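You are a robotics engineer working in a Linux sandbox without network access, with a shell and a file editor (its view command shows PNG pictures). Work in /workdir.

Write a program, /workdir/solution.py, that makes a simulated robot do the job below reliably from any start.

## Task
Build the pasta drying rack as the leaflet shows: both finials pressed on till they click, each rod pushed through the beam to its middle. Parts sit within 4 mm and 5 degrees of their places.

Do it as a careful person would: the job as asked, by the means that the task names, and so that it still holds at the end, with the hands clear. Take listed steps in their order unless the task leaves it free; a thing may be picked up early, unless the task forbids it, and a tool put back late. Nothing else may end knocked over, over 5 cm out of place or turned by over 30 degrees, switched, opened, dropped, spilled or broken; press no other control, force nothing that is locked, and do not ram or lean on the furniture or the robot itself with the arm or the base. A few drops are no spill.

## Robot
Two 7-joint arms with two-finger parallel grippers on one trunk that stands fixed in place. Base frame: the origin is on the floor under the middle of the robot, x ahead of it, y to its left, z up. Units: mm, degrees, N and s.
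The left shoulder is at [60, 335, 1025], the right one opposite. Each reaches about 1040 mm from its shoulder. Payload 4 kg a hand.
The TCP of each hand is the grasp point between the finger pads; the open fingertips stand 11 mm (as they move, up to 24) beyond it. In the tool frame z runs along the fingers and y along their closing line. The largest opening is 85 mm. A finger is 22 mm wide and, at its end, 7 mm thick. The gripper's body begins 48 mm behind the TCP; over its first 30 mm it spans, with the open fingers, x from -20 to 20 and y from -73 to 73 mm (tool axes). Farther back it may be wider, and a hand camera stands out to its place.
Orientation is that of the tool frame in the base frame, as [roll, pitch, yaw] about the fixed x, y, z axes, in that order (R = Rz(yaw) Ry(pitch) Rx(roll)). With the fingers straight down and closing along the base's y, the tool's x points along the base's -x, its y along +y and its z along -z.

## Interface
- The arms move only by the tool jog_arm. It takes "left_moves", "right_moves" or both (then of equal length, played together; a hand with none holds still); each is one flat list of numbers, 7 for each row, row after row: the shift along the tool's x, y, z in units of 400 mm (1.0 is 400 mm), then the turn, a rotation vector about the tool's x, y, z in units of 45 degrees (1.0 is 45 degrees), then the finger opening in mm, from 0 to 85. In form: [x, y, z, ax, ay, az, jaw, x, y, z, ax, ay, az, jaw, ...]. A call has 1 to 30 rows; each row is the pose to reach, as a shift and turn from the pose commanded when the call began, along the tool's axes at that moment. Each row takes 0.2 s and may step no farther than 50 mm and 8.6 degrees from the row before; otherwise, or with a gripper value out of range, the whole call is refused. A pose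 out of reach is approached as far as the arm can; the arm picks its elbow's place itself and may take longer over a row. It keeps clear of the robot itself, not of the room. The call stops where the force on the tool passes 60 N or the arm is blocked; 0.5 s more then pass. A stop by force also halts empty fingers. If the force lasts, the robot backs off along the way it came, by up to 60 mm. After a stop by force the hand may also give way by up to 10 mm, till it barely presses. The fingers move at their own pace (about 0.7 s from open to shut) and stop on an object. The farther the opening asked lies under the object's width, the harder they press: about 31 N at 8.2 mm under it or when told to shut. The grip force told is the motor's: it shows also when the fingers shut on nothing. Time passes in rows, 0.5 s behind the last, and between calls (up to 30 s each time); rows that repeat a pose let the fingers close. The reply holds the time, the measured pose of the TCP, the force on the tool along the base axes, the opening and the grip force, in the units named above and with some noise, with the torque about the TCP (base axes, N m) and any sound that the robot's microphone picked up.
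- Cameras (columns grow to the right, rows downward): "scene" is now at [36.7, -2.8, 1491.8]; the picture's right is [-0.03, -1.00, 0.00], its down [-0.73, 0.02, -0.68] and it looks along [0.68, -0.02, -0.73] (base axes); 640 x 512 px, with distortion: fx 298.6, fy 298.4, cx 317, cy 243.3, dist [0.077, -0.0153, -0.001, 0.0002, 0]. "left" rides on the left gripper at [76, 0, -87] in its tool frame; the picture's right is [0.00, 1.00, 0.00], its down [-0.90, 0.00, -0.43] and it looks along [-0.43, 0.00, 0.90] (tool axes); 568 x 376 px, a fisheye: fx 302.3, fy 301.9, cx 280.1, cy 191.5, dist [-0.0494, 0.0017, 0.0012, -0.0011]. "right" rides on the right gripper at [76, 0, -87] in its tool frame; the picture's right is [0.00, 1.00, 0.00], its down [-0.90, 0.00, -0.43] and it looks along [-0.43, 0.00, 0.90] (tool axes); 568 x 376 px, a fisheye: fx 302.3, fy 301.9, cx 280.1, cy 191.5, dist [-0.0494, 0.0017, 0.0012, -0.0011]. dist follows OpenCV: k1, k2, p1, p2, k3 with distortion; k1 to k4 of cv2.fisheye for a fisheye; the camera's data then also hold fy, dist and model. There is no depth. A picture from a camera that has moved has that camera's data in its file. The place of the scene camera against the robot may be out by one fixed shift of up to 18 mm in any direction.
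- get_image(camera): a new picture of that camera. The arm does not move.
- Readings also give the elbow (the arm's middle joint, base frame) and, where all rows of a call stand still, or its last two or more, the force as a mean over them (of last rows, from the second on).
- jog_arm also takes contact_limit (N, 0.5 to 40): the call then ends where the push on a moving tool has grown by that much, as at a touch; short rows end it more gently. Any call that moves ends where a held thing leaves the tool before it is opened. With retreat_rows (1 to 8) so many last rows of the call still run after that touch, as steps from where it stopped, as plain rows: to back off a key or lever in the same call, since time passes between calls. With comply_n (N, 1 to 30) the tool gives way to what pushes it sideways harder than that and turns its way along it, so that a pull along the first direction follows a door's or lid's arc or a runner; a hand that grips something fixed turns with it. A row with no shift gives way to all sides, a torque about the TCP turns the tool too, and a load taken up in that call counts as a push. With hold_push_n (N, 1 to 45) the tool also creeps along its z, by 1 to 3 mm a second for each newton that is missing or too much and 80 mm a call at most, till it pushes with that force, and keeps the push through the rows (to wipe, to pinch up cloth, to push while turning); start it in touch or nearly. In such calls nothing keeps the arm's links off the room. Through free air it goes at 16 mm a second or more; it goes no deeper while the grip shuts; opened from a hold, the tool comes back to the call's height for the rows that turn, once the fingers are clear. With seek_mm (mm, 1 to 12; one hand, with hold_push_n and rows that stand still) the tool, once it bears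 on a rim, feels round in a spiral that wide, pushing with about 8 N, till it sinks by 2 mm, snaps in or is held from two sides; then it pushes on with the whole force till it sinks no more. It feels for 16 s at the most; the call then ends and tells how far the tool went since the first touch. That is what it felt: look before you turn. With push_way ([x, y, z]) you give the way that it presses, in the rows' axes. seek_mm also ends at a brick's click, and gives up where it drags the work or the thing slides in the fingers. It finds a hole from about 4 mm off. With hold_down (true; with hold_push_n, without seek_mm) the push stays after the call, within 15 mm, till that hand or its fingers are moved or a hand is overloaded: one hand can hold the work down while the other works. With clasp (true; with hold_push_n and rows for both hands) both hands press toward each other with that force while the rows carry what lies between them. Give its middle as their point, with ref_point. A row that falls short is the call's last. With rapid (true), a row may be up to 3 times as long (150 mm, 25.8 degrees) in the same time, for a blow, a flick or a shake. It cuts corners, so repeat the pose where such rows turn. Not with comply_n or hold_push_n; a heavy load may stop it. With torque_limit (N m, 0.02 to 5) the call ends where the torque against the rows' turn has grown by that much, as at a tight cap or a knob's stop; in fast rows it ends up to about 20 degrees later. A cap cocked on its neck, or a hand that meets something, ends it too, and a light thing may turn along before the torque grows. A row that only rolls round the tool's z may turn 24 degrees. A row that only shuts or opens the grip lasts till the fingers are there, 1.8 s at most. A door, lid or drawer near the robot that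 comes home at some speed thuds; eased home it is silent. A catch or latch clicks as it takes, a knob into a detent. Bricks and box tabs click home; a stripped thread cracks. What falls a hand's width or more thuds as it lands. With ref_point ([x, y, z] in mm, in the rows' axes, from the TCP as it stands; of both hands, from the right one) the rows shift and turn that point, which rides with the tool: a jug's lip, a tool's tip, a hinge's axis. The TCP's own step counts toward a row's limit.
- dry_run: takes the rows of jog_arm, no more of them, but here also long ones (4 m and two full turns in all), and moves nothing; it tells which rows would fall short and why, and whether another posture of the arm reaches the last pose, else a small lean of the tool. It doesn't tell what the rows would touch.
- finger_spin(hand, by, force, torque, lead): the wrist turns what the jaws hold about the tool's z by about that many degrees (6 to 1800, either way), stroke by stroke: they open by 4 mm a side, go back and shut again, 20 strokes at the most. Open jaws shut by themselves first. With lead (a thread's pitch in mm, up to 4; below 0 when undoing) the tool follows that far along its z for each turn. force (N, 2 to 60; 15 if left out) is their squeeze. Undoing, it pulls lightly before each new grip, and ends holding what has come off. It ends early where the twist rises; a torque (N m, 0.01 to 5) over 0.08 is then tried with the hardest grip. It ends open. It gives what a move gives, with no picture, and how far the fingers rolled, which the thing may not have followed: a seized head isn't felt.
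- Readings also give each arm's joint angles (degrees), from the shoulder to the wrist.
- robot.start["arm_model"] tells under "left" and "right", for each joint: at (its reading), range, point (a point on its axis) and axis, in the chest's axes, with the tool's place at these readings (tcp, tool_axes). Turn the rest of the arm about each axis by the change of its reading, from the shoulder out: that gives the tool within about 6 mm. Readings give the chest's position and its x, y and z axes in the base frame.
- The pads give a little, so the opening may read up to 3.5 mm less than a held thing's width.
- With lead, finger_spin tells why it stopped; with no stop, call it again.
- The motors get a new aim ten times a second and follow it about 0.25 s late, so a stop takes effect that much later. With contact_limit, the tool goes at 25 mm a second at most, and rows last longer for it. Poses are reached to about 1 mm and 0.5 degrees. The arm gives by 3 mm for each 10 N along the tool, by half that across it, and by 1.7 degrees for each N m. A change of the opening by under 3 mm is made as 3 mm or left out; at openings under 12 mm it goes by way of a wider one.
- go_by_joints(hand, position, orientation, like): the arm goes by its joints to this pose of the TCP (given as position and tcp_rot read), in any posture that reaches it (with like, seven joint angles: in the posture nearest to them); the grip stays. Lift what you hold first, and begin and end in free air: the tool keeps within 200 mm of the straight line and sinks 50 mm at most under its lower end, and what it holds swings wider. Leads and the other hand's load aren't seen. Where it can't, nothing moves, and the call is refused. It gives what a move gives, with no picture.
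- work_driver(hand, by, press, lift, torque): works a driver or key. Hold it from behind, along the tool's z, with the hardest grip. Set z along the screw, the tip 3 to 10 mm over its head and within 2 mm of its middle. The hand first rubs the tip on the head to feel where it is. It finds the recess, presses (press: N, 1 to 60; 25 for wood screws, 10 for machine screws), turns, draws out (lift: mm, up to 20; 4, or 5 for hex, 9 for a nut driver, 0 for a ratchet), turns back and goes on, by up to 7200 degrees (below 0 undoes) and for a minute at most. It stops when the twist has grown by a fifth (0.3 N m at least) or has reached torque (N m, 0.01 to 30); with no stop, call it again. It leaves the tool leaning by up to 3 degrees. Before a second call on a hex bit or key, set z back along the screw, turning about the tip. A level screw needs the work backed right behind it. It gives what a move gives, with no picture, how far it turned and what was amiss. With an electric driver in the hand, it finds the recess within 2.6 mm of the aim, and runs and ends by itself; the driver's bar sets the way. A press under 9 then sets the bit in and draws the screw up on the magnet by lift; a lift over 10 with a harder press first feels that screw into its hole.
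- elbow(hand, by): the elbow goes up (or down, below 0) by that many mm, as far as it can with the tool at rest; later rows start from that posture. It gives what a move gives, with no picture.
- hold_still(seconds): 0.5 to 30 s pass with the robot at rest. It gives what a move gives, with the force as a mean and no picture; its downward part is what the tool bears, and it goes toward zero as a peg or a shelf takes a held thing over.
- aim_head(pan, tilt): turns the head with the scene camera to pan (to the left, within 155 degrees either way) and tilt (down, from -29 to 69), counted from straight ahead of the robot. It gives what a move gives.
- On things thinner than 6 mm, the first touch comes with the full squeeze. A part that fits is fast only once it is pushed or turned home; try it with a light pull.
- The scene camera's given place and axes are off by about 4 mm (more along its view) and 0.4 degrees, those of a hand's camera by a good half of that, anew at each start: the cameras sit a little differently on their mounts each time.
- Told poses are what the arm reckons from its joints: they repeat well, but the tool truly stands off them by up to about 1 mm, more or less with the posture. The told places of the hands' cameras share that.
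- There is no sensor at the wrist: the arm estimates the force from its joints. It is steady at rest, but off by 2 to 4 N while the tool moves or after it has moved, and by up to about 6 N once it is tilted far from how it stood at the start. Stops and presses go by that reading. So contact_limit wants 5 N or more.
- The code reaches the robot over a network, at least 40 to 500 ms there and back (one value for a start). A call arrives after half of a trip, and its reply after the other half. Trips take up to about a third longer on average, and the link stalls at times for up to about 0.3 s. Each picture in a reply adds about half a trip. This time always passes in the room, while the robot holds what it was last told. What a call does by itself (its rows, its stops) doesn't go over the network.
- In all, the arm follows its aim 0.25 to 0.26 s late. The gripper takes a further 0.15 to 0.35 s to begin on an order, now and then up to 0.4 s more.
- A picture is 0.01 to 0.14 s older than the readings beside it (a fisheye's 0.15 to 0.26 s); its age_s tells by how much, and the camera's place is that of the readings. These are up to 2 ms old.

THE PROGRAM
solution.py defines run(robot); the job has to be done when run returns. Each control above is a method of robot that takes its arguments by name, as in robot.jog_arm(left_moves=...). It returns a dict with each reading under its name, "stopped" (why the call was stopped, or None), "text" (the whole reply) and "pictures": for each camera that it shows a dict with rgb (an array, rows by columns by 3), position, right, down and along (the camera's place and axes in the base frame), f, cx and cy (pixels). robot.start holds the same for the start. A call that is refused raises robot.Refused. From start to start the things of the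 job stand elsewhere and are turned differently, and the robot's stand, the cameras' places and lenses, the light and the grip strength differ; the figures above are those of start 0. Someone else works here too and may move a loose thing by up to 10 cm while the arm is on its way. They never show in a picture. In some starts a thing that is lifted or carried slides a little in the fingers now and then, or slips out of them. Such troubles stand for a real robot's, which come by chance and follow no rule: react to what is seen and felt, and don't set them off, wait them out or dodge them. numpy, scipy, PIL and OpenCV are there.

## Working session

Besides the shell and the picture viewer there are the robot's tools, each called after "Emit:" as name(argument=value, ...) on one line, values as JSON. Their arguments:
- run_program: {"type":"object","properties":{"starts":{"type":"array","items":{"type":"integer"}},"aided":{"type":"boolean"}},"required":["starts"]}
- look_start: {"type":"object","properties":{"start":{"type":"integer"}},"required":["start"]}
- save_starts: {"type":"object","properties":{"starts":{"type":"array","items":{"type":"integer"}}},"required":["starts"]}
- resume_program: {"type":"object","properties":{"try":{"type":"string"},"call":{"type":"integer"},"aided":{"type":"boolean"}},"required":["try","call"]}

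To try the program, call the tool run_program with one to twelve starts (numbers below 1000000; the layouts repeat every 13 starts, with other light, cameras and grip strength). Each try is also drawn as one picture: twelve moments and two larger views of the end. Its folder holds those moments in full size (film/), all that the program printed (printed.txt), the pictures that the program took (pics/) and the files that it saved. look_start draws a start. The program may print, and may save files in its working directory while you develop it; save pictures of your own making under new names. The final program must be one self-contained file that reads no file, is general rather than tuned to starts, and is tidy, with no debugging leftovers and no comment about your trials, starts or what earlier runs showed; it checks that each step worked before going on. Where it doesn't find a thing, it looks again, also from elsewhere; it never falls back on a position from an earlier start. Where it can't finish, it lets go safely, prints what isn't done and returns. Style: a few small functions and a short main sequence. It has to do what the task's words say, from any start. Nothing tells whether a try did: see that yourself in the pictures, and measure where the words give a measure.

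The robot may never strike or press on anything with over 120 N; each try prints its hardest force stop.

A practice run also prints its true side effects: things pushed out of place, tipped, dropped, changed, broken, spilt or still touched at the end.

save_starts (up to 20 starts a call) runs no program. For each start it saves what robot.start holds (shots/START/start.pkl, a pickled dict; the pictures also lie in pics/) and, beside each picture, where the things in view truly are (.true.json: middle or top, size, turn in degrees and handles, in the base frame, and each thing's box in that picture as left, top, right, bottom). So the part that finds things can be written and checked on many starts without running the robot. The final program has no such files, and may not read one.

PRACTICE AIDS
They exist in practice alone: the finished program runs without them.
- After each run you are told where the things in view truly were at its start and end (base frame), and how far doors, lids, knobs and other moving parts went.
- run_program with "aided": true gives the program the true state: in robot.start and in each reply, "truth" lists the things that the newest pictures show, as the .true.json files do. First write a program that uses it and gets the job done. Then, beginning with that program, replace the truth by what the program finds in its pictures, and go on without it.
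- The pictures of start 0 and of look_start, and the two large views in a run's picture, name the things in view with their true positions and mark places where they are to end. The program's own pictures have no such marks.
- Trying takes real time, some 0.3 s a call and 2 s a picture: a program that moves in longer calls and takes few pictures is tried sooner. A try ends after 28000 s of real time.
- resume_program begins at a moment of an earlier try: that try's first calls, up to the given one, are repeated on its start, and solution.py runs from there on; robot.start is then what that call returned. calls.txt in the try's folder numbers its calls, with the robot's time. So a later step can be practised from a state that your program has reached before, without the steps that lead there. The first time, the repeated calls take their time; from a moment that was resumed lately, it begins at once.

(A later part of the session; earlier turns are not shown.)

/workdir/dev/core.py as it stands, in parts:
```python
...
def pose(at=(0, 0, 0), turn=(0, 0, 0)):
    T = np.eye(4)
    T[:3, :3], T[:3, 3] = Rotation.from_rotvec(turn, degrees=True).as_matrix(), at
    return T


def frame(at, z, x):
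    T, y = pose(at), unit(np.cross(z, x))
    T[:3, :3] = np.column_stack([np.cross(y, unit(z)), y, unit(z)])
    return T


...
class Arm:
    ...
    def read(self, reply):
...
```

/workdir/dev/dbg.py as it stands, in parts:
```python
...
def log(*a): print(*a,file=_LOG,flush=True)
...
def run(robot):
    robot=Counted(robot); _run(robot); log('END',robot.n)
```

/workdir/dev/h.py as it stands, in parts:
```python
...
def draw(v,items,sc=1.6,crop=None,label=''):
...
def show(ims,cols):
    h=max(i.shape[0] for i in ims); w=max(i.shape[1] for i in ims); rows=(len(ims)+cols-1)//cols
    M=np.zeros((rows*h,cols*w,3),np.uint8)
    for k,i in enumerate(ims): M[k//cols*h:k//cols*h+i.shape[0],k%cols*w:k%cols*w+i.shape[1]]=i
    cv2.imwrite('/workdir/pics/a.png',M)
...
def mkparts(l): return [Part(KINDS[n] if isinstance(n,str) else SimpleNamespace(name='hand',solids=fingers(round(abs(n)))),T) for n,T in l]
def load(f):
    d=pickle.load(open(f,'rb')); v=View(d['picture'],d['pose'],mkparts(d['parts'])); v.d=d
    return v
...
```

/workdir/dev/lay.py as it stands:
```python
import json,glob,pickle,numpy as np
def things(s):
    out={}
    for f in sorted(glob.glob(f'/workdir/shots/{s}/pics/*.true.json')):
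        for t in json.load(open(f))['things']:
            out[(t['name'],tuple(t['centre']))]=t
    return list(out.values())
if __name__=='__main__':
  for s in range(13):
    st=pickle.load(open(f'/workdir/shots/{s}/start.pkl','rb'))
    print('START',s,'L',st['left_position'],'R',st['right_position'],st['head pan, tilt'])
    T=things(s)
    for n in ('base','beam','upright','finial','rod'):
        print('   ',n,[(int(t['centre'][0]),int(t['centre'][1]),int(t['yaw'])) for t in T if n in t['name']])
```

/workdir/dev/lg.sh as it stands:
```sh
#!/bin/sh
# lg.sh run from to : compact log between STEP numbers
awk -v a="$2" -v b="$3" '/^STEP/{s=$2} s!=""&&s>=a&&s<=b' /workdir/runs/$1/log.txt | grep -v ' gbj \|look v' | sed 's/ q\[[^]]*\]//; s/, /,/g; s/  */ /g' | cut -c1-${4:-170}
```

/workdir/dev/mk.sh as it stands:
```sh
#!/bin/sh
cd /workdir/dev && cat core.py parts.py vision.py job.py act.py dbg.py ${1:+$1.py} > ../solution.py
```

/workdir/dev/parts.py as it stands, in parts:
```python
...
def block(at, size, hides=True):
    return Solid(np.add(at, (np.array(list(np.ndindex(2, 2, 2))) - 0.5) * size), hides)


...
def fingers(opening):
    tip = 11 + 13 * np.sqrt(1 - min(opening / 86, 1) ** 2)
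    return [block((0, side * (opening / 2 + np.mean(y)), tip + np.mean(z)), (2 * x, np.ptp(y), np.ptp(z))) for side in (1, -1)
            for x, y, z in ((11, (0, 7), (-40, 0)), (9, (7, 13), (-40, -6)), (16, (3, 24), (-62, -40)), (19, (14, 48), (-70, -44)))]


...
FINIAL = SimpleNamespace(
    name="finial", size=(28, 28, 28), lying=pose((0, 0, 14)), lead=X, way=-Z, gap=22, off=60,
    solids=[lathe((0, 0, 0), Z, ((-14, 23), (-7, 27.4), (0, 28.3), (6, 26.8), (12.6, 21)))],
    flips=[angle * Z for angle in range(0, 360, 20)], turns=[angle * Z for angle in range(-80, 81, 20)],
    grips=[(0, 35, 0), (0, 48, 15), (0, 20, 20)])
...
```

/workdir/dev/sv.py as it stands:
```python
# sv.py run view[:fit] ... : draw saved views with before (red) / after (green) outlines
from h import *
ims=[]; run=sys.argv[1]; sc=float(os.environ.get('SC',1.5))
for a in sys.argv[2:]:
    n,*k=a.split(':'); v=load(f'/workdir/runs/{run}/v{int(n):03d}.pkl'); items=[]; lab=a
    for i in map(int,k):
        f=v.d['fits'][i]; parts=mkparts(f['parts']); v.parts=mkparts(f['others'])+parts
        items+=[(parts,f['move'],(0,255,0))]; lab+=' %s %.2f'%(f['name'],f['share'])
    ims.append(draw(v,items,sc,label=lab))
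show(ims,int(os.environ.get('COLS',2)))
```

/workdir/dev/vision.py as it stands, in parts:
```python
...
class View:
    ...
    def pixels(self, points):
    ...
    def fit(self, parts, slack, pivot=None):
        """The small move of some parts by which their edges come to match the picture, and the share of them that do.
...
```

```bash
cd /workdir; for d in runs/025_*; do echo "$d: probes $(grep -c '< start_rod True' $d/log.txt)/$(grep -c '< start_rod' $d/log.txt) press $(grep -c '< press True' $d/log.txt)/$(grep -c '< press ' $d/log.txt) home $(grep -c '> press_home' $d/log.txt) pop $(grep -c pop $d/log.txt) thud $(grep -c thud $d/log.txt)"; grep TROUBLE $d/log.txt | grep -v 'does not sit' | cut -c17-200 | uniq -c; done
```

```text
runs/025_start14: probes 2/3 press 5/5 home 0 pop 0 thud 0
      1 the right hand has lost its part ['fetch', 'back_out', 'move', 'read']
runs/025_start15: probes 7/7 press 5/5 home 0 pop 0 thud 0
      1 the right hand has lost its part ['insert', 'travel', 'travel', 'swing', 'read']
runs/025_start16: probes 0/0 press 4/5 home 0 pop 0 thud 0
      1 the right hand has lost its part ['insert', 'travel', 'travel', 'swing', 'read']
      5 the finial is not where it should be ['fetch', 'grip_part', 'sight']
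runs/025_start17: probes 1/2 press 5/6 home 0 pop 0 thud 0
runs/025_start18: probes 7/7 press 5/5 home 0 pop 0 thud 0
      4 the upright is not where it should be ['fetch', 'grip_part', 'sight']
      1 the left hand has lost its part ['insert', 'travel', 'travel', 'swing', 'read']
      1 the left hand has lost its part ['fetch', 'back_out', 'move', 'read']
runs/025_start19: probes 2/2 press 5/5 home 0 pop 0 thud 0
      1 the finial is not where it should be ['fetch', 'grip_part', 'sight']
runs/025_start20: probes 1/1 press 5/5 home 0 pop 0 thud 0
      3 the upright is not where it should be ['fetch', 'grip_part', 'sight']
runs/025_start21: probes 8/16 press 6/6 home 1 pop 0 thud 0
      1 the upright is not where it should be ['fetch', 'grip_part', 'sight']
runs/025_start22: probes 1/1 press 5/5 home 0 pop 0 thud 0
runs/025_start23: probes 1/2 press 5/5 home 0 pop 0 thud 0
runs/025_start24: probes 2/2 press 7/7 home 2 pop 0 thud 0
      1 the upright is not where it should be ['fetch', 'grip_part', 'sight']
runs/025_start25: probes 7/12 press 5/5 home 0 pop 0 thud 0
```

```bash
cd /workdir; for r in 18 20 16; do echo == $r; grep -B3 'TROUBLE.*not where' runs/025_start$r/log.txt | grep 'fit v' | cut -c1-130; done; grep -h 'SURVEY' runs/025_start18/log.txt | head -5 | cut -c1-150;  echo; grep -B8 -A1 'TROUBLE.*lost' runs/025_start15/log.txt | sed 's/, /,/g; s/  */ /g' | cut -c1-200; echo;  grep -B6 'TROUBLE.*lost' runs/025_start16/log.txt | sed 's/, /,/g; s/  */ /g' | cut -c1-200; echo; grep -B6 'TROUBLE.*lost' runs/025_start18/log.txt | sed 's/, /,/g; s/  */ /g' | cut -c1-200
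```

```text
== 18
     fit v7 upright s4 share 0.36 d[-13.3, -2.5, 0.1, -0.0, -0.0, 0.6] at [547.1, 94.9, 754.0] 0.0s
     fit v11 upright s4 share 0.69 d[-2.4, -0.9, 0.5, -0.0, -0.0, -0.0] at [562.9, 165.0, 754.5] 0.0s
     fit v15 upright s4 share 0.63 d[-2.6, -2.7, 0.4, -0.0, -0.0, -0.1] at [562.3, 162.6, 754.4] 0.0s
     fit v19 upright s4 share 0.70 d[-0.3, -0.5, 0.5, -0.0, 0.0, -0.1] at [562.8, 164.9, 754.5] 0.0s
== 20
     fit v7 upright s4 share 0.68 d[1.8, -0.6, 0.5, -0.0, -0.0, -0.3] at [584.0, -0.9, 754.5] 0.0s
     fit v11 upright s4 share 0.70 d[1.7, 0.9, 0.4, -0.0, 0.0, -0.3] at [583.6, 0.7, 754.4] 0.0s
     fit v15 upright s4 share 0.70 d[1.5, 0.7, 0.5, -0.0, -0.0, -0.3] at [583.8, 0.6, 754.4] 0.0s
== 16
     fit v30 finial s4 share 0.62 d[-1.5, 1.3, 0.1, -0.0, -0.0, -0.0] at [689.4, -250.3, 754.3] 0.0s
     fit v34 finial s4 share 0.55 d[-2.5, 0.8, 0.1, 0.0, -0.0, 0.0] at [688.9, -250.3, 754.3] 0.0s
     fit v38 finial s4 share 0.63 d[-2.0, 1.3, 0.1, 0.0, -0.0, -0.0] at [689.1, -250.4, 754.3] 0.0s
     fit v42 finial s4 share 0.58 d[-1.9, 1.3, 0.1, -0.0, -0.0, -0.0] at [689.1, -250.2, 754.3] 0.0s
     fit v46 finial s4 share 0.50 d[-2.1, 0.8, 0.1, 0.0, -0.0, -0.0] at [689.3, -250.5, 754.3] 0.0s
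  SURVEY [829.9, -114.8, 753.5, 0.0, -0.1, -4.0] [('bea', 660.0, -99.0, 755.0), ('upr', 529.0, -179.0, 754.0), ('upr', 560.0, 97.0, 754.0), ('fin', 72
  SURVEY [830.1, -115.2, 753.6, 0.0, -0.1, -4.1] [('bea', 661.0, -99.0, 755.0), ('upr', 565.0, 166.0, 754.0), ('upr', 529.0, -179.0, 754.0), ('fin', 7
  SURVEY [827.0, -116.3, 753.3, -0.0, -0.0, -3.7] [('bea', 660.0, -100.0, 755.0), ('upr', 529.0, -180.0, 754.0), ('upr', 565.0, 165.0, 754.0), ('fin',
  SURVEY [827.3, -116.3, 752.9, -0.1, -0.0, -3.5] [('bea', 661.0, -100.0, 755.0), ('upr', 563.0, 165.0, 754.0), ('upr', 529.0, -180.0, 754.0), ('fin',
  SURVEY [828.0, -115.0, 753.2, 0.1, -0.1, -3.9] [('bea', 660.0, -99.0, 755.0), ('upr', 565.0, 166.0, 754.0), ('upr', 529.0, -179.0, 754.0), ('fin', 7

 569.0 r move [681.7,-376.3,769.9] F[1.6,0.1,-5.3] w28.1/0.0 q[19,65,45,119,-147,67,136] e[0.4,0.2,0.4,0.3,0.1,-0.1] cl 
 570.4 r move [681.7,-376.3,770.0] F[1.8,0.2,-5.4] w11.5/43.8 q[19,65,45,119,-146,66,136] 
 572.9 r move [680.9,-376.3,858.6] F[-0.1,1.2,-6.3] w11.5/43.7 q[21,52,49,121,-135,58,131] e[-1.2,0.1,0.5,-0.1,0.0,0.0] 
 577.0 r gbj [608.0,-323.9,840.4] F[0.9,2.5,-7.5] w11.5/43.8 q[8,46,37,124,-115,62,118] dq 0 
 579.9 r gbj [339.4,29.7,915.7] F[0.0,2.1,-3.8] w11.5/44.1 q[18,41,4,116,-73,71,92] dq 2 
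 581.2 r gbj [219.1,48.3,949.9] F[-1.2,0.9,-5.1] w11.5/43.5 q[25,39,-2,114,-62,77,86] dq 2 
 582.4 r gbj [222.3,37.8,916.0] F[-0.7,1.0,-3.0] w11.5/43.9 q[25,41,-2,115,-60,72,76] dq 1 
 EXC swing Trouble the right hand has lost its part
TROUBLE Trouble the right hand has lost its part ['insert','travel','travel','swing','read']
 > withdraw

 fit v26 finial s4 share 0.95 d[2.1,0.4,0.2,-0.0,-0.0,-0.0] at [521.0,-201.6,754.2] 0.0s
 297.9 r move [521.1,-201.2,805.0] F[-0.9,0.6,0.2] w44.0/0.0 q[-42,57,-59,120,75,15,-6] e[-0.0,-0.2,0.8,-0.1,-0.0,0.1] 
 300.0 r move [521.6,-202.3,768.6] F[0.1,0.6,0.9] w44.0/0.1 q[-33,54,-42,120,84,1,-14] e[0.3,0.8,-0.9,0.2,-0.0,-0.3] cl 
 301.8 r move [521.7,-202.1,768.7] F[0.3,0.9,0.5] w27.5/40.0 q[-33,54,-43,120,84,1,-14] 
 303.6 r move [520.2,-201.9,858.0] F[0.6,1.3,-0.3] w27.5/39.5 q[-47,55,-70,118,62,24,3] e[-0.3,-0.6,-0.6,-0.2,-0.1,0.1] 
 EXC swing Trouble the right hand has lost its part
TROUBLE Trouble the right hand has lost its part ['insert','travel','travel','swing','read']

 fit v50 rod s4 share 1.00 d[-2.1,-0.6,-0.3,-0.0,0.0,-0.2] at [734.0,375.4,755.7] 0.0s
 649.4 l move [663.0,362.5,807.2] F[-0.8,2.2,2.6] w27.5/0.2 q[-35,63,-56,119,-43,-58,62] e[-0.1,-0.0,-0.2,-0.1,0.2,-0.3] 
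 651.8 l move [663.6,362.5,769.5] F[0.1,0.4,4.2] w27.5/0.0 q[-34,68,-54,118,-38,-60,60] e[0.5,0.1,0.1,0.1,-0.1,-0.0] cl 
 653.5 l move [663.4,362.4,769.5] F[0.2,0.5,4.2] w11.7/29.7 q[-34,68,-54,118,-38,-60,60] 
 655.6 l move [663.7,362.7,859.5] F[-0.5,1.4,0.0] w11.7/30.0 q[-36,55,-58,118,-52,-53,67] e[0.6,-0.1,0.2,0.1,-0.1,-0.0] 
 EXC swing Trouble the left hand has lost its part
TROUBLE Trouble the left hand has lost its part ['insert','travel','travel','swing','read']
--
 look v59
 fit v59 rod s4 share 1.00 d[-0.9,0.5,-0.4,-0.0,0.0,0.2] at [741.8,334.4,755.5] 0.0s
 787.4 l move [671.4,321.8,807.6] F[-0.3,1.5,1.8] w27.5/0.0 q[-28,63,-55,116,-46,-60,60] e[0.7,-0.2,0.0,-0.0,0.2,0.2] 
 789.8 l move [670.7,321.7,768.8] F[0.6,2.6,0.7] w27.5/0.1 q[-27,68,-53,116,-41,-63,57] e[-0.3,-0.2,0.0,-0.0,0.2,0.2] cl 
 791.5 l move [670.7,321.8,769.2] F[-0.4,2.4,1.6] w11.7/29.7 q[-28,68,-53,116,-41,-62,58] 
 EXC move Trouble the left hand has lost its part
TROUBLE Trouble the left hand has lost its part ['fetch','back_out','move','read']
```

```bash
cd /workdir/dev; SC=1.4 python sv.py 025_start18 15:0 7:0; cp ../pics/a.png ../pics/b.png; SC=1.4 python sv.py 025_start16 46:0 46; python -c "
import cv2,numpy as np
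cv2.imwrite('/workdir/pics/a.png',np.vstack([cv2.imread('/workdir/pics/b.png'),cv2.imread('/workdir/pics/a.png')]))"; cd ..; for k in upright finial beam rod; do echo -n "$k: "; cat runs/025_*/log.txt | grep -A1 '      T' | grep "fit v[0-9]* $k s4" | awk '{print $6}' | sort | tr '\n' ' ' | cut -c1-200; echo; done
```

```text
upright: 
finial: 
beam: 
rod: 
```

View /workdir/pics/a.png

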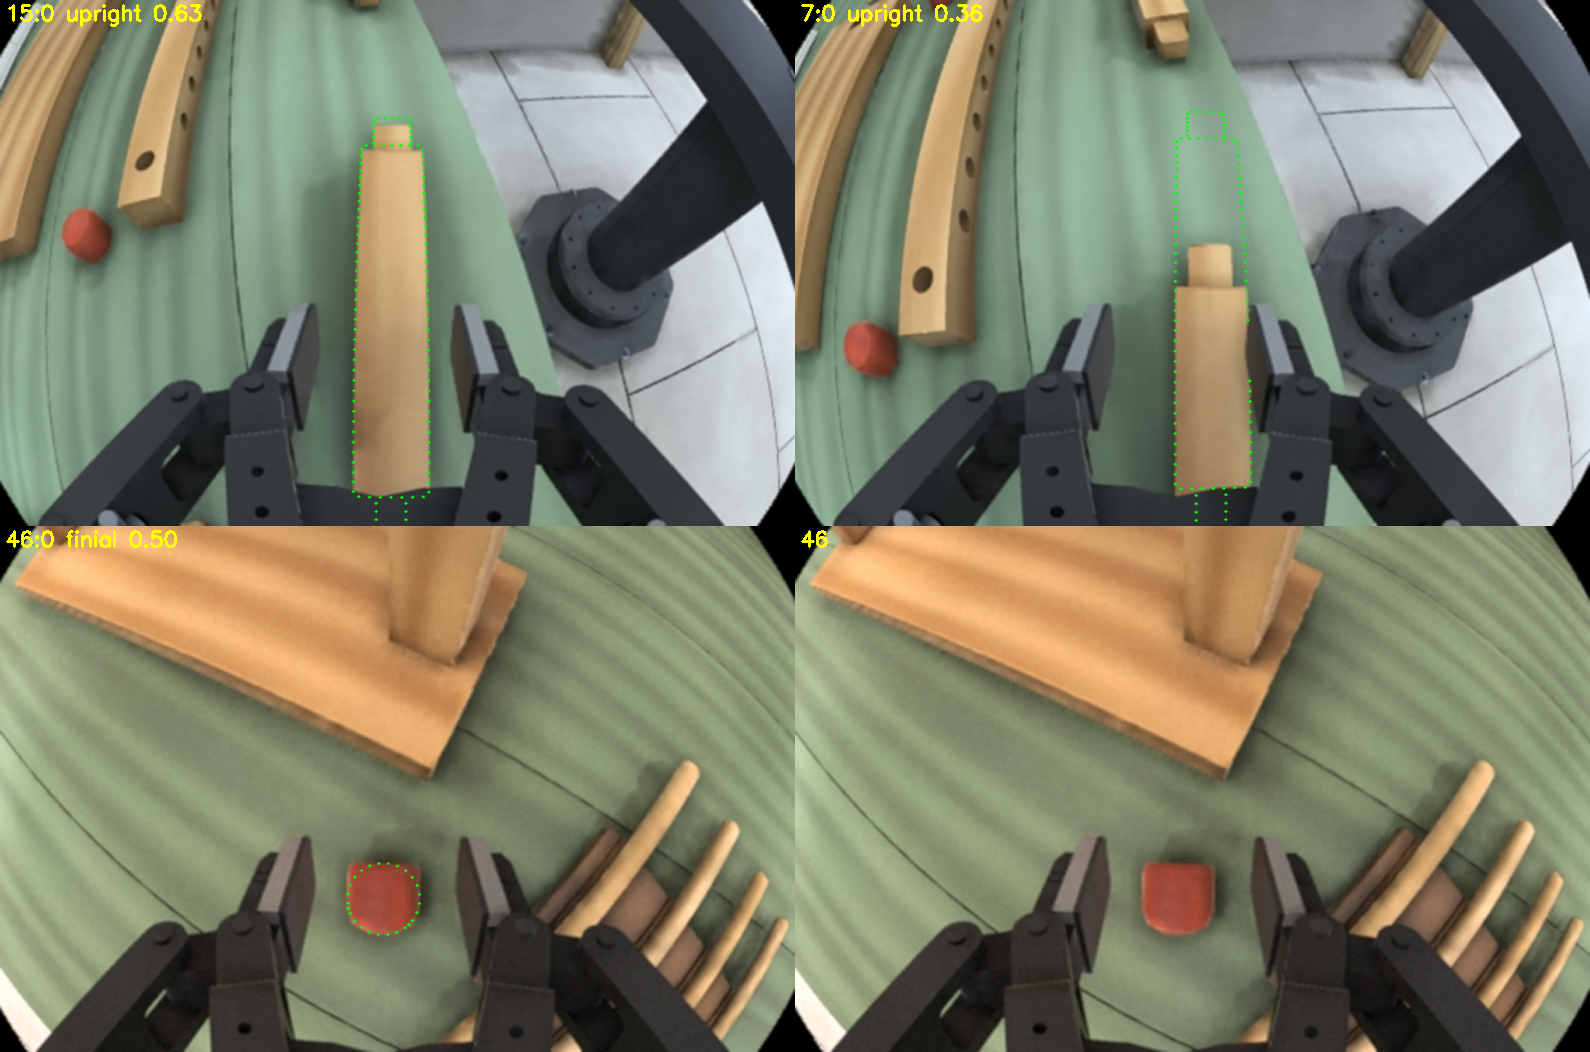

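```bash
cd /workdir/dev; cat > t25.py <<'EOF'
from h import *
ims=[]
def zoom(run,n,i=0,name='finial',half=36,sc=5):
    v=load(f'/workdir/runs/{run}/v{n:03d}.pkl'); f=[f for f in v.d['fits'] if f['name']==name][i]
    parts=mkparts(f['parts']); v.parts=mkparts(f['others'])+parts; u=v.pixels((f['move']@parts[0].pose)[:3,3][None])[0]
    ims.append(draw(v,[(parts,f['move'],(0,255,0))],sc,(u[0]-half,u[1]-half,u[0]+half,u[1]+half),'%s %d %.2f'%(run[-2:],n,f['share'])))
for n in (30,34,38,46): zoom('025_start16',n)
for n in range(18,28):
    try: zoom('025_start16',n,-1)
    except IndexError: pass
show(ims,4)
EOF
python t25.py; grep -h "fit v[0-9]* finial" ../runs/025_start16/log.txt | head -16 | cut -c1-110
```

```text
     fit v5 finial s4 share 1.00 d[3.0, -0.4, 0.1, -0.0, -0.0, -0.0] at [680.6, 135.8, 754.1] 0.0s
     fit v5 finial s4 share 1.00 d[-0.7, 0.4, -0.0, 0.0, 0.0, -0.0] at [518.9, -202.0, 754.0] 0.0s
     fit v21 finial s4 share 0.88 d[2.8, 4.2, 0.2, 0.0, -0.0, 0.0] at [683.4, 140.0, 754.3] 0.0s
     fit v22 finial s1 share 1.00 d[0.1, 0.0, -0.1, -0.0, 0.0, -0.0] at [742.4, 82.2, 1031.8] 0.0s
     fit v22 finial s7 share 1.00 d[0.0, 0.1, -0.2, 0.0, 0.7, 0.0] at [742.4, 82.2, 1031.9] 0.0s
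     fit v23 finial s1 share 0.95 d[0.1, 0.0, -0.1, -0.0, 0.0, -0.0] at [778.6, 86.4, 983.9] 0.0s
     fit v23 finial s7 share 0.58 d[-4.6, -0.1, 3.0, 0.0, -1.6, 0.0] at [776.2, 86.4, 978.6] 0.0s
     fit v24 finial s1 share 0.90 d[-0.4, -0.1, -0.5, 0.0, -0.0, 0.0] at [778.2, 87.9, 983.4] 0.0s
     fit v24 finial s7 share 0.80 d[0.2, -0.1, -1.3, 0.0, 0.5, 0.0] at [778.3, 88.0, 984.4] 0.0s
     fit v25 finial s3 share 1.00 d[-0.2, -0.2, 0.3, 0.0, 0.1, 0.0] at [779.0, 86.3, 961.0] 0.0s
     fit v26 finial s4 share 0.95 d[2.1, 0.4, 0.2, -0.0, -0.0, -0.0] at [521.0, -201.6, 754.2] 0.0s
     fit v29 finial s4 share 0.93 d[4.2, -0.2, 0.2, -0.0, -0.0, 0.0] at [690.9, -251.6, 754.2] 0.0s
     fit v30 finial s4 share 0.62 d[-1.5, 1.3, 0.1, -0.0, -0.0, -0.0] at [689.4, -250.3, 754.3] 0.0s
     fit v33 finial s4 share 0.90 d[4.7, 0.2, 0.2, -0.0, -0.0, 0.0] at [691.4, -251.1, 754.2] 0.0s
     fit v34 finial s4 share 0.55 d[-2.5, 0.8, 0.1, 0.0, -0.0, 0.0] at [688.9, -250.3, 754.3] 0.0s
     fit v37 finial s4 share 0.90 d[4.4, -0.4, 0.2, -0.0, -0.0, 0.0] at [691.1, -251.7, 754.2] 0.0s
```

View /workdir/pics/a.png

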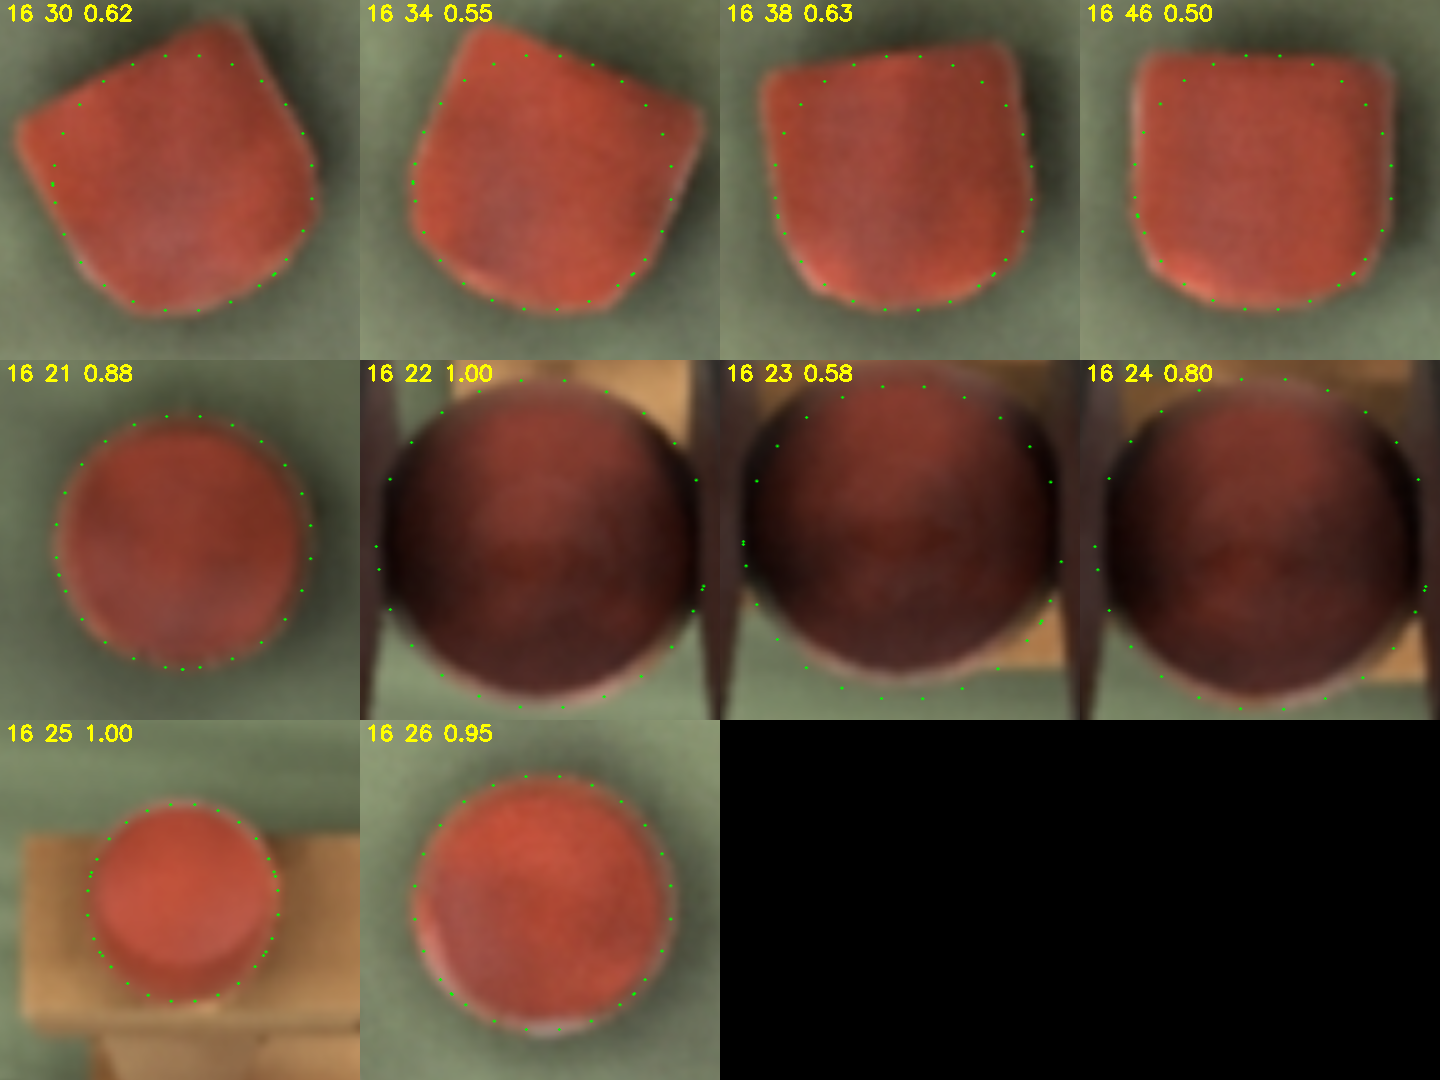

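```bash
cd /workdir; cat > dev/st2.py <<'EOF'
# probes: true tip offset (lateral, vertical) from truth is rounded, so use fits too
import re,glob,sys
for d in sorted(glob.glob('/workdir/runs/%s_*'%sys.argv[1])):
    L=open(d+'/log.txt').read().split('\n'); out=[]; cur=''
    for l in L:
        if l.startswith('STEP'):
            if cur[3:]: out.append(cur)
            cur='%2s:'%l.split()[1]
        if '< plan_taking' in l and 'None' not in l and int(cur[:2])>4: cur+=l.split("('")[1][0]+str(eval(l.split('plan_taking')[1])[1][1])
        if '< start_rod' in l: cur+='+' if 'True' in l else '-'
    print(d[-2:],' '.join(out+[cur]))
EOF
python dev/st2.py 025; sh dev/lg.sh 025_start24 0 4 130 | grep -B22 '> press_home' | grep -v 'base+\|^ T' | head -60
```

```text
14  5:r54-+  6:r54+  6:
15  5:r54+  6:r54+  7:r54+  8:r54+  9:r54+ 10:r54 10:r47+ 11:r54+ 11:
16  4:
17  5:l54-+  5:
18  5:r54+  6:l47  6:r54+  7:l47  7:l47+  8:l54+  9:r54+ 10:r54+ 11:r47+ 11:
19  5:l47+  6:l47+  6:
20  5:r54+  5:
21  5:l54+  6:l54+  7:l54+  8:l54+  9:l54+ 10:r25+ 11:r25--+ 12:r25------+  6:
22  5:r54+  5:
23  5:l47-+  5:
24  5:l54+  6:l54+  6:
25  5:l25-+  6:l25+  7:l25+  8:l25-+  9:l25--+ 10:l47-+ 11:l54+ 11:
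 301.8 l move [759.6,187.3,992.0] F[-0.3,0.4,0.6] w27.5/22.7 e[-0.2,0.5,0.3,0.2,-0.1,-0.1] 
 302.8 l move [759.7,187.4,992.5] F[-0.4,0.1,1.0] w27.5/23.2 e[0.1,0.5,-0.1,0.1,-0.1,-0.1] 
 > press
 304.6 l move [759.6,188.3,976.3] F[-1.4,0.6,5.8] w27.5/23.0 e[1.7,-0.4,-2.4,-0.3,0.2,0.2] cl 
 306.1 l move [759.8,188.1,976.2] F[-1.1,0.7,10.3] w27.5/22.4 e[2.4,-0.2,-3.1,-0.3,0.5,0.1] 
 307.7 l move [760.0,187.9,975.8] F[-1.5,0.9,14.1] w27.5/22.8 e[2.4,0.0,-2.7,0.2,0.5,-0.2] 
 309.3 l move [759.8,187.6,973.7] F[-1.9,0.8,15.9] w27.5/22.8 e[1.2,0.3,-1.5,0.1,0.2,0.2] 
 310.9 l move [759.6,187.8,972.2] F[-1.6,0.2,18.3] w27.5/22.6 e[1.4,0.1,-2.1,-0.1,-0.2,-0.0] 
 312.5 l move [759.5,187.7,972.0] F[-1.8,0.6,21.4] w27.5/23.0 e[2.1,0.1,-3.2,-0.0,0.5,-0.2] 
 314.1 l move [759.9,187.7,972.0] F[-3.3,0.3,25.6] w27.5/23.0 e[2.5,0.2,-3.1,-0.0,0.2,-0.2] 
 315.7 l move [760.0,187.7,971.9] F[-3.6,0.9,30.3] w27.5/23.0 e[2.5,0.2,-3.0,0.0,0.4,-0.2] 
 317.3 l move [759.9,187.7,971.9] F[-2.6,1.2,34.5] w27.5/23.2 e[2.5,0.2,-3.1,0.0,0.3,-0.1] 
 318.9 l move [758.8,187.8,972.5] F[-1.0,-1.2,4.7] w27.5/22.4 e[-16.6,-0.3,21.3,0.0,-1.7,0.6] 
 < press True
 320.3 l move [758.6,189.0,971.6] F[-1.8,-0.1,3.8] w43.5/0.0 
 322.6 l move [698.6,175.4,1061.2] F[-0.3,-0.4,0.0] w43.5/0.0 e[-1.5,0.1,2.1,0.0,-0.1,0.1] 
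 > sight_seated
 fit v26 finial s3 share 1.00 d[-0.3,-0.3,0.6,-0.0,0.1,-0.0] at [760.0,187.9,961.9] 0.0s
 < sight_seated [-0.3,149.8,208.1,-0.0,0.1,-0.0]
 > press_home
--
 > press
 405.0 r move [820.6,-105.2,976.5] F[-3.5,0.7,3.4] w27.5/23.1 e[2.4,-0.3,-3.3,0.2,0.1,-0.3] cl 
 406.6 r move [821.5,-105.4,976.4] F[-3.0,-0.1,7.3] w27.5/23.0 e[3.0,0.1,-2.7,0.3,0.4,0.2] 
 408.2 r move [821.0,-105.4,976.3] F[-3.3,1.0,10.3] w27.5/22.4 e[2.6,-0.0,-2.9,-0.1,0.3,0.0] 
 409.8 r move [820.9,-105.3,975.1] F[-2.3,0.8,12.6] w27.5/22.9 e[1.9,-0.2,-2.1,-0.1,0.4,0.0] 
 411.4 r move [821.0,-105.2,972.7] F[-2.9,-0.4,13.5] w27.5/22.9 e[1.3,-0.2,-1.0,-0.1,-0.0,-0.1] 
 412.9 r move [820.9,-105.3,972.7] F[-2.1,0.8,16.3] w27.5/23.2 e[2.6,-0.2,-3.1,0.0,0.2,-0.1] 
 414.5 r move [820.9,-105.3,972.7] F[-2.9,0.4,19.8] w27.5/22.2 e[2.6,-0.2,-3.1,0.0,0.5,-0.1] 
 416.2 r move [821.3,-105.3,972.6] F[-3.9,1.9,23.9] w27.5/22.9 e[2.8,-0.1,-2.8,-0.0,0.4,0.1] 
 417.7 r move [821.2,-105.4,972.6] F[-4.5,1.8,26.7] w27.5/22.3 e[2.8,-0.0,-2.9,0.1,0.4,0.1] 
 419.8 r move [821.9,-105.7,973.3] F[-2.3,1.5,2.1] w27.5/22.4 e[3.7,0.4,-3.1,0.0,0.3,-0.0] stopped in row 4 (right hand): the arm 
 421.4 r move [821.1,-105.4,973.1] F[-1.9,0.5,5.3] w27.5/23.1 e[2.6,-0.0,-2.8,-0.2,0.1,-0.0] {'stops so far': 1}
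 423.2 r move [821.0,-105.4,1005.3] F[-3.3,1.1,-0.4] w27.5/22.9 e[-2.6,-0.0,3.5,0.1,-0.3,-0.0] {'stops so far': 1}
 < press True
 424.5 r move [820.9,-105.2,1005.0] F[-3.4,1.3,-0.5] w44.9/0.0 {'stops so far': 1}
 426.9 r move [759.1,-117.7,1095.6] F[-2.1,0.7,-0.6] w44.9/0.0 e[-0.1,-0.2,-0.2,0.1,0.2,0.0] {'stops so far': 1}
 > sight_seated
 fit v32 finial s3 share 0.87 d[0.2,-0.3,0.3,0.0,0.1,-0.0] at [820.4,-106.0,961.4] 0.0s
 < sight_seated [0.1,-150.3,207.8,0.0,0.1,0.0]
 > press_home
```

```bash
cd /workdir; for d in runs/025_*; do echo -n "${d: -2}: "; grep -o "'heard': [^}]*\|HEARD.*" $d/log.txt | cut -c10-60 | sort | uniq -c | tr '\n' ';'; echo; done | cut -c1-200;  sh dev/lg.sh 025_start24 3 3 150 | grep -A22 '> press_home' | grep -v 'base+'; grep -c . runs/025_start24/calls.txt; grep -n "stopped in row 4" runs/025_start24/log.txt | cut -c100-400
```

```text
14:       2 'snap';
15:       2 'snap';
16:       1 'snap';
17:       2 'snap';
18:       2 'snap';
19:       2 'snap';
20:       2 'snap';
21:       2 'snap';
22:       2 'snap';
23:       2 'snap';
24:       1 'snap';      1 'snap', 'stops so far': 1;
25:       2 'snap';
 > press_home
 330.2 l move [729.2,181.2,1120.6] F[-1.2,-0.7,1.5] w0.0/18.6 e[0.5,0.9,-0.5,-0.3,-0.2,-0.0] 
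 T bas [790,42,753] 101 0 | bea [790,42,932] -78 0 | fin [760,188,962] -85 0 X 
 334.3 l move [754.7,188.1,1022.2] F[-1.5,0.7,0.6] w0.0/18.4 e[-0.3,-0.9,1.2,0.0,-0.1,-0.0] 
 > press
 336.5 l move [754.5,187.4,999.5] F[-2.3,0.3,4.9] w0.0/12.8 e[0.4,-0.3,-3.1,-0.0,0.0,-0.1] cl 
 338.2 l move [754.6,187.4,999.4] F[-2.9,0.5,9.2] w0.0/13.1 e[0.7,-0.2,-3.8,-0.0,0.2,-0.1] 
 339.7 l move [755.3,187.2,999.4] F[-3.4,1.1,12.8] w0.0/12.8 e[1.4,0.1,-3.8,-0.1,0.5,-0.2] 
 341.3 l move [755.5,187.2,999.3] F[-3.9,0.5,16.7] w0.0/13.4 e[1.5,0.1,-3.6,0.1,0.1,0.2] 
 342.8 l move [754.7,187.3,998.2] F[-3.5,0.4,20.3] w0.0/13.0 e[0.5,-0.1,-2.9,0.0,0.2,0.1] {'heard': 'snap'}
 344.1 l move [754.6,187.5,998.3] F[-1.7,-0.5,2.8] w0.0/12.3 e[-4.0,-0.2,14.1,0.3,-0.8,0.3] 
 < press True
 345.2 l move [754.9,186.4,1021.4] F[-1.6,-0.2,-2.1] w0.0/18.3 e[-0.6,0.8,1.9,0.2,-0.3,-0.2] 
 347.4 l move [728.1,182.8,1120.5] F[-0.4,-0.3,-0.2] w0.0/19.0 e[-0.2,-0.9,-0.6,0.0,-0.1,0.2] 
 T bas [790,42,753] 101 0 | bea [790,42,932] -78 0 | fin [760,189,961] -85 0 X 
 > sight_seated
 fit v28 finial s3 share 0.54 d[0.3,0.3,-0.2,0.0,0.0,-0.0] at [761.2,188.5,961.5] 0.0s
 < sight_seated [0.3,150.2,207.3,0.0,-0.0,-0.0]
782
3] e[3.7, 0.4, -3.1, 0.0, 0.3, -0.0] stopped in row 4 (right hand): the arm was blocked; the commanded pose is now the measured one {'stops so far': 1}
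```

```bash
cd /workdir; grep -h "'heard': 'snap'" -B1 runs/025_*/log.txt | grep -o "F\[[^]]*\]" | awk -F, '{printf "%s ", $3}' | tr -d ']'; echo; sh dev/lg.sh 025_start21 12 12 120 | grep -A100 line_up | grep 'T bas\|rod s7\|base+5 s2\|start_rod [TF]\|beam+2' | sed 's/T bas[^|]*| //; s/| fin[^|X]*//g; s/X .*//' | head -40
```

```text
 19.4  21.2  16.2  18.5  15.8  19.8  21.5  23.1  16.8  19.2  12.5  15.1  16.8  19.5  10.8  10.3  12.7  15.6  20.5  22.6  13.9  17.6  12.1  15.0  19.3  22.0  14.5  18.1  10.0  11.3  14.3  17.0  15.5  18.3  10.1  13.2  13.5  16.8  16.7  20.3  16.5  20.8  11.7  17.0  10.0  12.7 
 bea [830,10,932] -79 0 | rod [729,-126,933] -79 88 
 fit v81 base+5 s2 share 0.84 d[0.1,-0.4,0.2,-0.0,0.1,0.0] at [829.4,10.0,753.7] 0.1s
 fit v81 rod s7 share 0.87 d[-1.7,-0.0,-0.2,-0.0,0.1,0.0] at [727.8,-126.6,931.4] 0.0s
 bea [838,12,933] -78 3 | rod [750,-123,935] -79 88 
 fit v82 beam+2 s1 share 0.82 d[0.2,0.1,0.3,0.0,2.9,0.5] at [838.9,12.0,932.2] 0.1s
 < start_rod False
 bea [830,10,932] -79 0 | rod [732,-127,933] -79 88 
 fit v83 base+5 s2 share 0.81 d[-0.5,0.1,-0.0,-0.1,0.3,0.1] at [828.9,10.2,753.5] 0.1s
 fit v83 rod s7 share 0.88 d[0.2,-0.0,-0.3,-0.0,-0.6,0.1] at [730.0,-127.2,933.0] 0.0s
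 bea [839,12,933] -78 3 | rod [751,-122,935] -79 88 
 fit v84 beam+2 s1 share 0.84 d[0.1,-0.1,0.7,0.0,3.0,0.5] at [839.1,12.1,932.3] 0.1s
 < start_rod False
 bea [830,10,932] -79 0 | rod [732,-126,935] -79 88 
 fit v85 base+5 s2 share 0.84 d[0.6,-0.2,0.0,-0.1,0.2,-0.0] at [829.6,10.0,753.5] 0.1s
 fit v85 rod s7 share 0.86 d[0.1,-0.0,-0.1,-0.0,-0.3,0.0] at [730.4,-125.7,934.6] 0.0s
 bea [837,12,933] -78 3 | rod [750,-123,935] -79 89 
 fit v86 beam+2 s1 share 0.88 d[0.2,-0.1,0.4,0.0,2.4,0.4] at [838.0,11.6,932.2] 0.1s
 < start_rod False
 bea [830,10,932] -79 0 | rod [732,-127,931] -79 89 
 fit v87 base+5 s2 share 0.83 d[-0.4,0.3,0.2,-0.0,0.3,0.1] at [829.2,10.2,753.7] 0.1s
 fit v87 rod s7 share 0.82 d[0.0,0.0,-0.3,0.0,0.4,-0.0] at [730.4,-127.2,930.9] 0.0s
 bea [840,12,933] -78 4 | rod [751,-123,931] -79 88 
 fit v88 beam+2 s1 share 0.87 d[0.4,-0.3,0.8,0.0,3.3,0.4] at [840.8,12.1,932.7] 0.1s
 < start_rod False
 bea [830,10,932] -79 0 | rod [732,-128,932] -79 88 
 fit v89 base+5 s2 share 0.86 d[0.3,-0.1,0.2,-0.0,0.3,-0.1] at [829.5,10.1,753.7] 0.1s
 fit v89 rod s7 share 0.86 d[0.1,-0.0,-0.1,0.0,-0.0,0.0] at [730.5,-128.2,932.5] 0.0s
 bea [840,12,933] -78 4 | rod [752,-125,933] -79 89 
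 fit v90 beam+2 s1 share 0.86 d[0.3,0.0,0.8,-0.0,3.2,0.5] at [840.4,12.2,932.7] 0.1s
 < start_rod False
 bea [830,10,932] -79 0 | rod [731,-126,932] -79 88 
 fit v91 base+5 s2 share 0.82 d[0.1,0.1,0.3,-0.0,0.2,0.0] at [829.6,10.2,753.8] 0.1s
 fit v91 rod s7 share 0.87 d[0.0,0.0,-0.1,0.0,0.1,-0.0] at [729.9,-125.7,932.6] 0.0s
 bea [839,12,933] -78 3 | rod [750,-121,934] -79 89 
 fit v92 beam+2 s1 share 0.76 d[0.1,-0.1,0.5,-0.0,3.0,0.5] at [839.5,12.0,932.5] 0.1s
 < start_rod False
 bea [830,10,932] -79 0 | rod [732,-127,934] -79 89 
 fit v93 base+5 s2 share 0.82 d[0.0,-0.2,-0.1,-0.0,0.3,0.1] at [829.7,10.0,753.4] 0.1s
 fit v93 rod s7 share 0.83 d[0.1,0.0,-0.3,-0.0,0.3,0.0] at [730.4,-127.2,934.0] 0.0s
 bea [830,10,932] -79 0 | rod [753,-124,935] -79 88 
```

```bash
cd /workdir/dev; python - <<'EOF'
p='parts.py'; s=open(p).read()
s=s.replace("""    return [block((0, side * (opening / 2 + np.mean(y)), tip + np.mean(z)), (2 * x, np.ptp(y), np.ptp(z))) for side in (1, -1)
            for x, y, z in ((11, (0, 7), (-40, 0)), (9, (7, 13), (-40, -6)), (16, (3, 24), (-62, -40)), (19, (14, 48), (-70, -44)))]""",
"""    return [block((0, side * (opening / 2 + np.mean(y)), tip + np.mean(z)), (2 * x, np.ptp(y), np.ptp(z))) for side in (1, -1)
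            for x, y, z in ((11, (0, 7), (-40, 0)), (9, (7, 13), (-40, -6)), (16, (3, 24), (-62, -40)), (19, (14, 48), (-70, -44)))
            ] + [block((0, 0, -60), (42, 80, 28))]""")
s=s.replace("((-14, 23), (-7, 27.4), (0, 28.3), (6, 26.8), (12.6, 21))","((-14, 27.6), (3.5, 27.8), (9.3, 24.6), (12.3, 15), (13.5, 2))")
open(p,'w').write(s)
EOF
cat > t25.py <<'EOF'
from h import *
ims=[]
def zoom(run,n,i=0,name='finial',half=36,sc=4.5,side=False):
    v=load(f'/workdir/runs/{run}/v{n:03d}.pkl'); f=[f for f in v.d['fits'] if f['name']==name][i]
    parts=mkparts(f['parts']); v.parts=mkparts(f['others'])+parts; p=parts[0]
    if side:
        at=(f['move']@p.pose)[:3,3]; best=(0,)
        for yaw in range(0,360,30):
            p.pose=pose(at,yaw*Z)@frame((0,0,0),-X,-Z); M,sh=v.fit(parts,(3,3,1,.2,.2,15))
            if sh>best[0]: best=(sh,M@p.pose)
        p.pose=best[1]; sh=best[0]; M=np.eye(4); print(n,round(sh,2),p.pose[:3,3],p.pose[:3,2])
    else: M,sh=v.fit(parts,f['slack'],f['pivot'])
    u=v.pixels((M@p.pose)[:3,3][None])[0]
    ims.append(draw(v,[(parts,M,(0,255,0))],sc*36/half,(u[0]-half,u[1]-half,u[0]+half,u[1]+half),'%s %d %.2f'%(run[-2:],n,sh)))
for n in (30,34,38,46): zoom('025_start16',n,side=True)
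zoom('025_start16',29,side=True,half=20)
for n in (21,22,25): zoom('025_start16',n,half=42)
# standing finials seen from the side in rod views
for run,n in (('025_start17',34),('025_start17',30),('025_start21',81),('025_start17',29)):
    v=load(f'/workdir/runs/{run}/v{n:03d}.pkl'); f=v.d['fits'][0]; parts=mkparts(f['parts']); v.parts=mkparts(f['others'])+parts
    for p in parts: p.pose=f['move']@p.pose
    p=min([p for p in parts if p.kind is FINIAL],key=lambda p:np.linalg.norm(p.pose[:3,3]-v.pose[:3,3])); u=v.pixels(p.pose[:3,3][None])[0]; half=45
    if u.min()<half: u=np.maximum(u,half)
    ims.append(draw(v,[([p],np.eye(4),(0,255,0))],4.5*36/half,(u[0]-half,u[1]-half,u[0]+half,u[1]+half),n))
show(ims,4)
EOF
python t25.py
```

```text
30 0.98 [ 689.3  -250.18  754.37] [-0.89 -0.46  0.  ]
34 1.0 [ 689.08 -250.63  754.45] [-0.87 -0.49  0.  ]
38 0.99 [ 689.11 -250.33  754.5 ] [-0.88 -0.47  0.  ]
46 0.97 [ 689.05 -250.44  754.42] [-0.89 -0.46  0.  ]
29 0.8 [ 690.72 -252.85  754.13] [ 0.46 -0.89  0.  ]
```

View /workdir/pics/a.png

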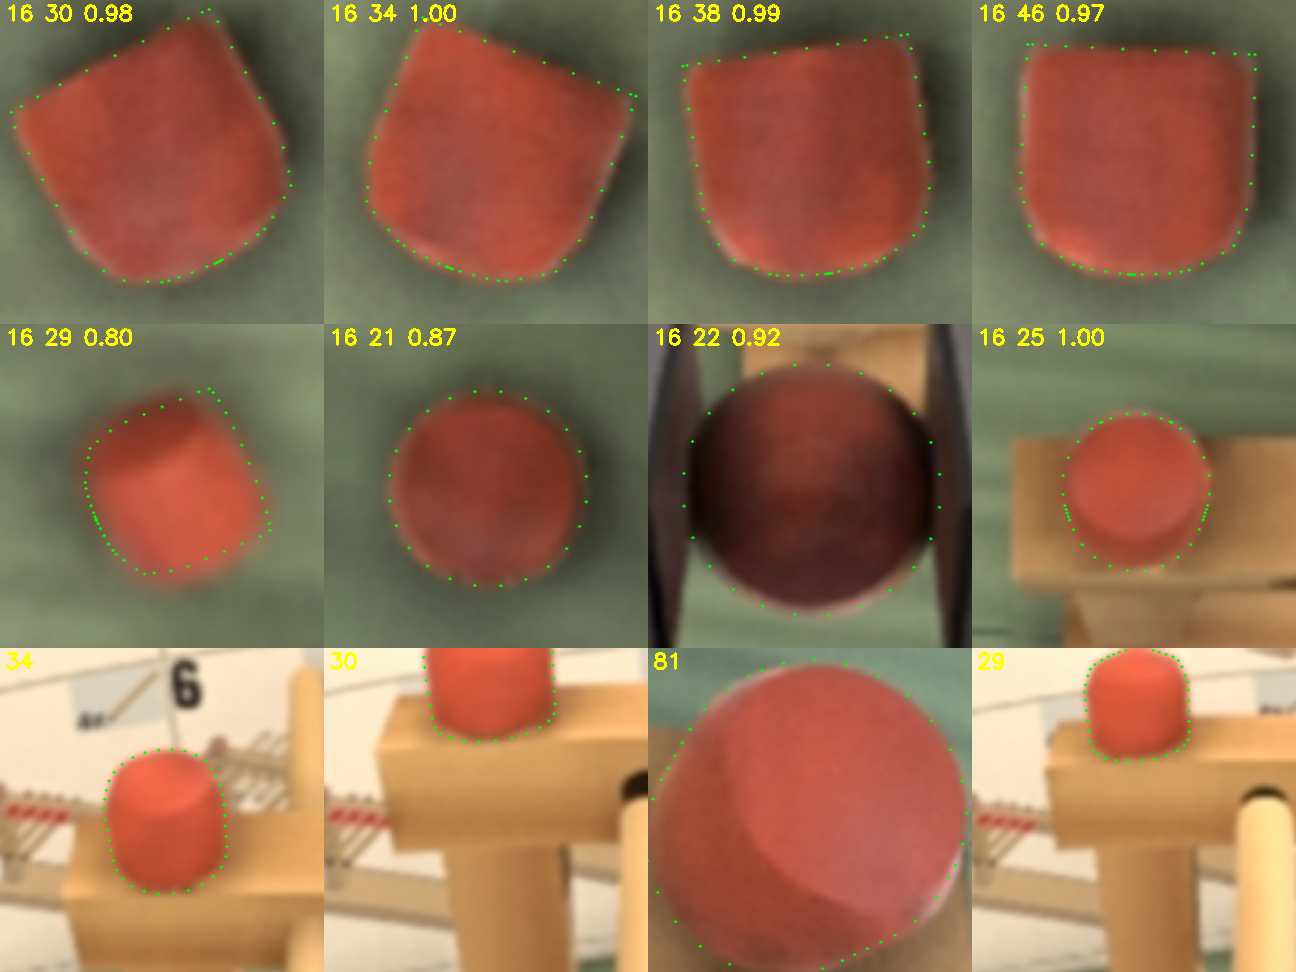

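```bash
cd /workdir; for r in 14 18; do grep -A60 'TROUBLE.*lost' runs/025_start$r/log.txt | grep 'SURVEY\|look v\|< plan_taking' | sed "s/.*('rod'\(.*\)/\1/" | cut -c1-100 | tr '\n' ';'; echo; grep -A60 'TROUBLE.*lost' runs/025_start$r/log.txt | grep 'SURVEY' | grep -o "('rod[^)]*)" | tr -d " ()'" | sed 's/rod,//; s/\.0//g' | tr '\n' ' '; echo; done; grep -A3 "^STEP 11" runs/025_start18/log.txt | tail -3 | cut -c1-100;  grep -A12 "^STEP 11" runs/025_start18/log.txt | grep 'look v' | tail -1
```

```text
     look v17;     look v18;     look v19;, 748.0, -418.0, 756.0)];  < plan_taking ('right', (-10, 10, 30), [672.0, -119.6, 755.0, 0.0, -0.0, -2.6]);     look v20;     look v21;     look v22;
761,-379,756 708,231,756 735,-459,756 670,307,756 652,345,756 724,-499,756 690,269,756 748,-418,756 
     look v51;     look v52;     look v53;, 724.0, 72.0, 756.0)];  < plan_taking ('right', (-72, 54, 0), [757.7, 251.2, 755.9, 0.0, 0.0, 10.1]);     look v54;     look v55;     look v56;     look v60;     look v61;     look v62;, 722.0, 73.0, 756.0)];  < plan_taking ('left', (-72, 47, 15), [738.4, 333.6, 756.0, -0.0, -0.0, 10.0]);     look v63;     look v64;     look v65;
744,-368,756 758,251,756 778,-490,756 743,334,756 768,-449,756 758,-408,756 724,72,756 744,-368,756 780,-488,756 768,-448,756 738,334,756 756,-408,756 722,73,756 
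  1926.5 r gbj [613.5, -244.2, 1165.6] F[-0.9, 1.2, 0.9] w84.7/0.0 q[45, 16, 52, 79, -22, 63, -160] 
      T bas [830, -115, 753] -94 0 | bea [831, -115, 932] -94 0 | fin [840, 35, 961] 160 0 | fin [82
     look v164
     look v164
```

```bash
cd /workdir/dev; grep -n "look v" ../runs/025_start15/log.txt | tail -1; grep -B2 -A0 "SURVEY" ../runs/025_start15/log.txt | tail -1 | cut -c1-80; grep -A12 "^STEP 11" ../runs/025_start15/log.txt | grep 'look v' | sed -n 2p; N=$(grep -A12 "^STEP 11" ../runs/025_start15/log.txt | grep 'look v' | sed -n 2p | tr -dc 0-9); SC=1.4 python sv.py 025_start15 $N:-1; cp ../pics/a.png ../pics/c.png; SC=1.4 python sv.py 025_start18 51 60 164:-1; python -c "
import cv2,numpy as np
a=cv2.imread('/workdir/pics/a.png');c=cv2.imread('/workdir/pics/c.png');h,w=c.shape[0],a.shape[1]//2;a[h:,w:]=c[:,:w]
cv2.imwrite('/workdir/pics/a.png',a)"
```

```text
1682:     look v185
  SURVEY [785.4, 10.1, 753.6, -0.0, -0.0, -5.0] []
     look v90
```

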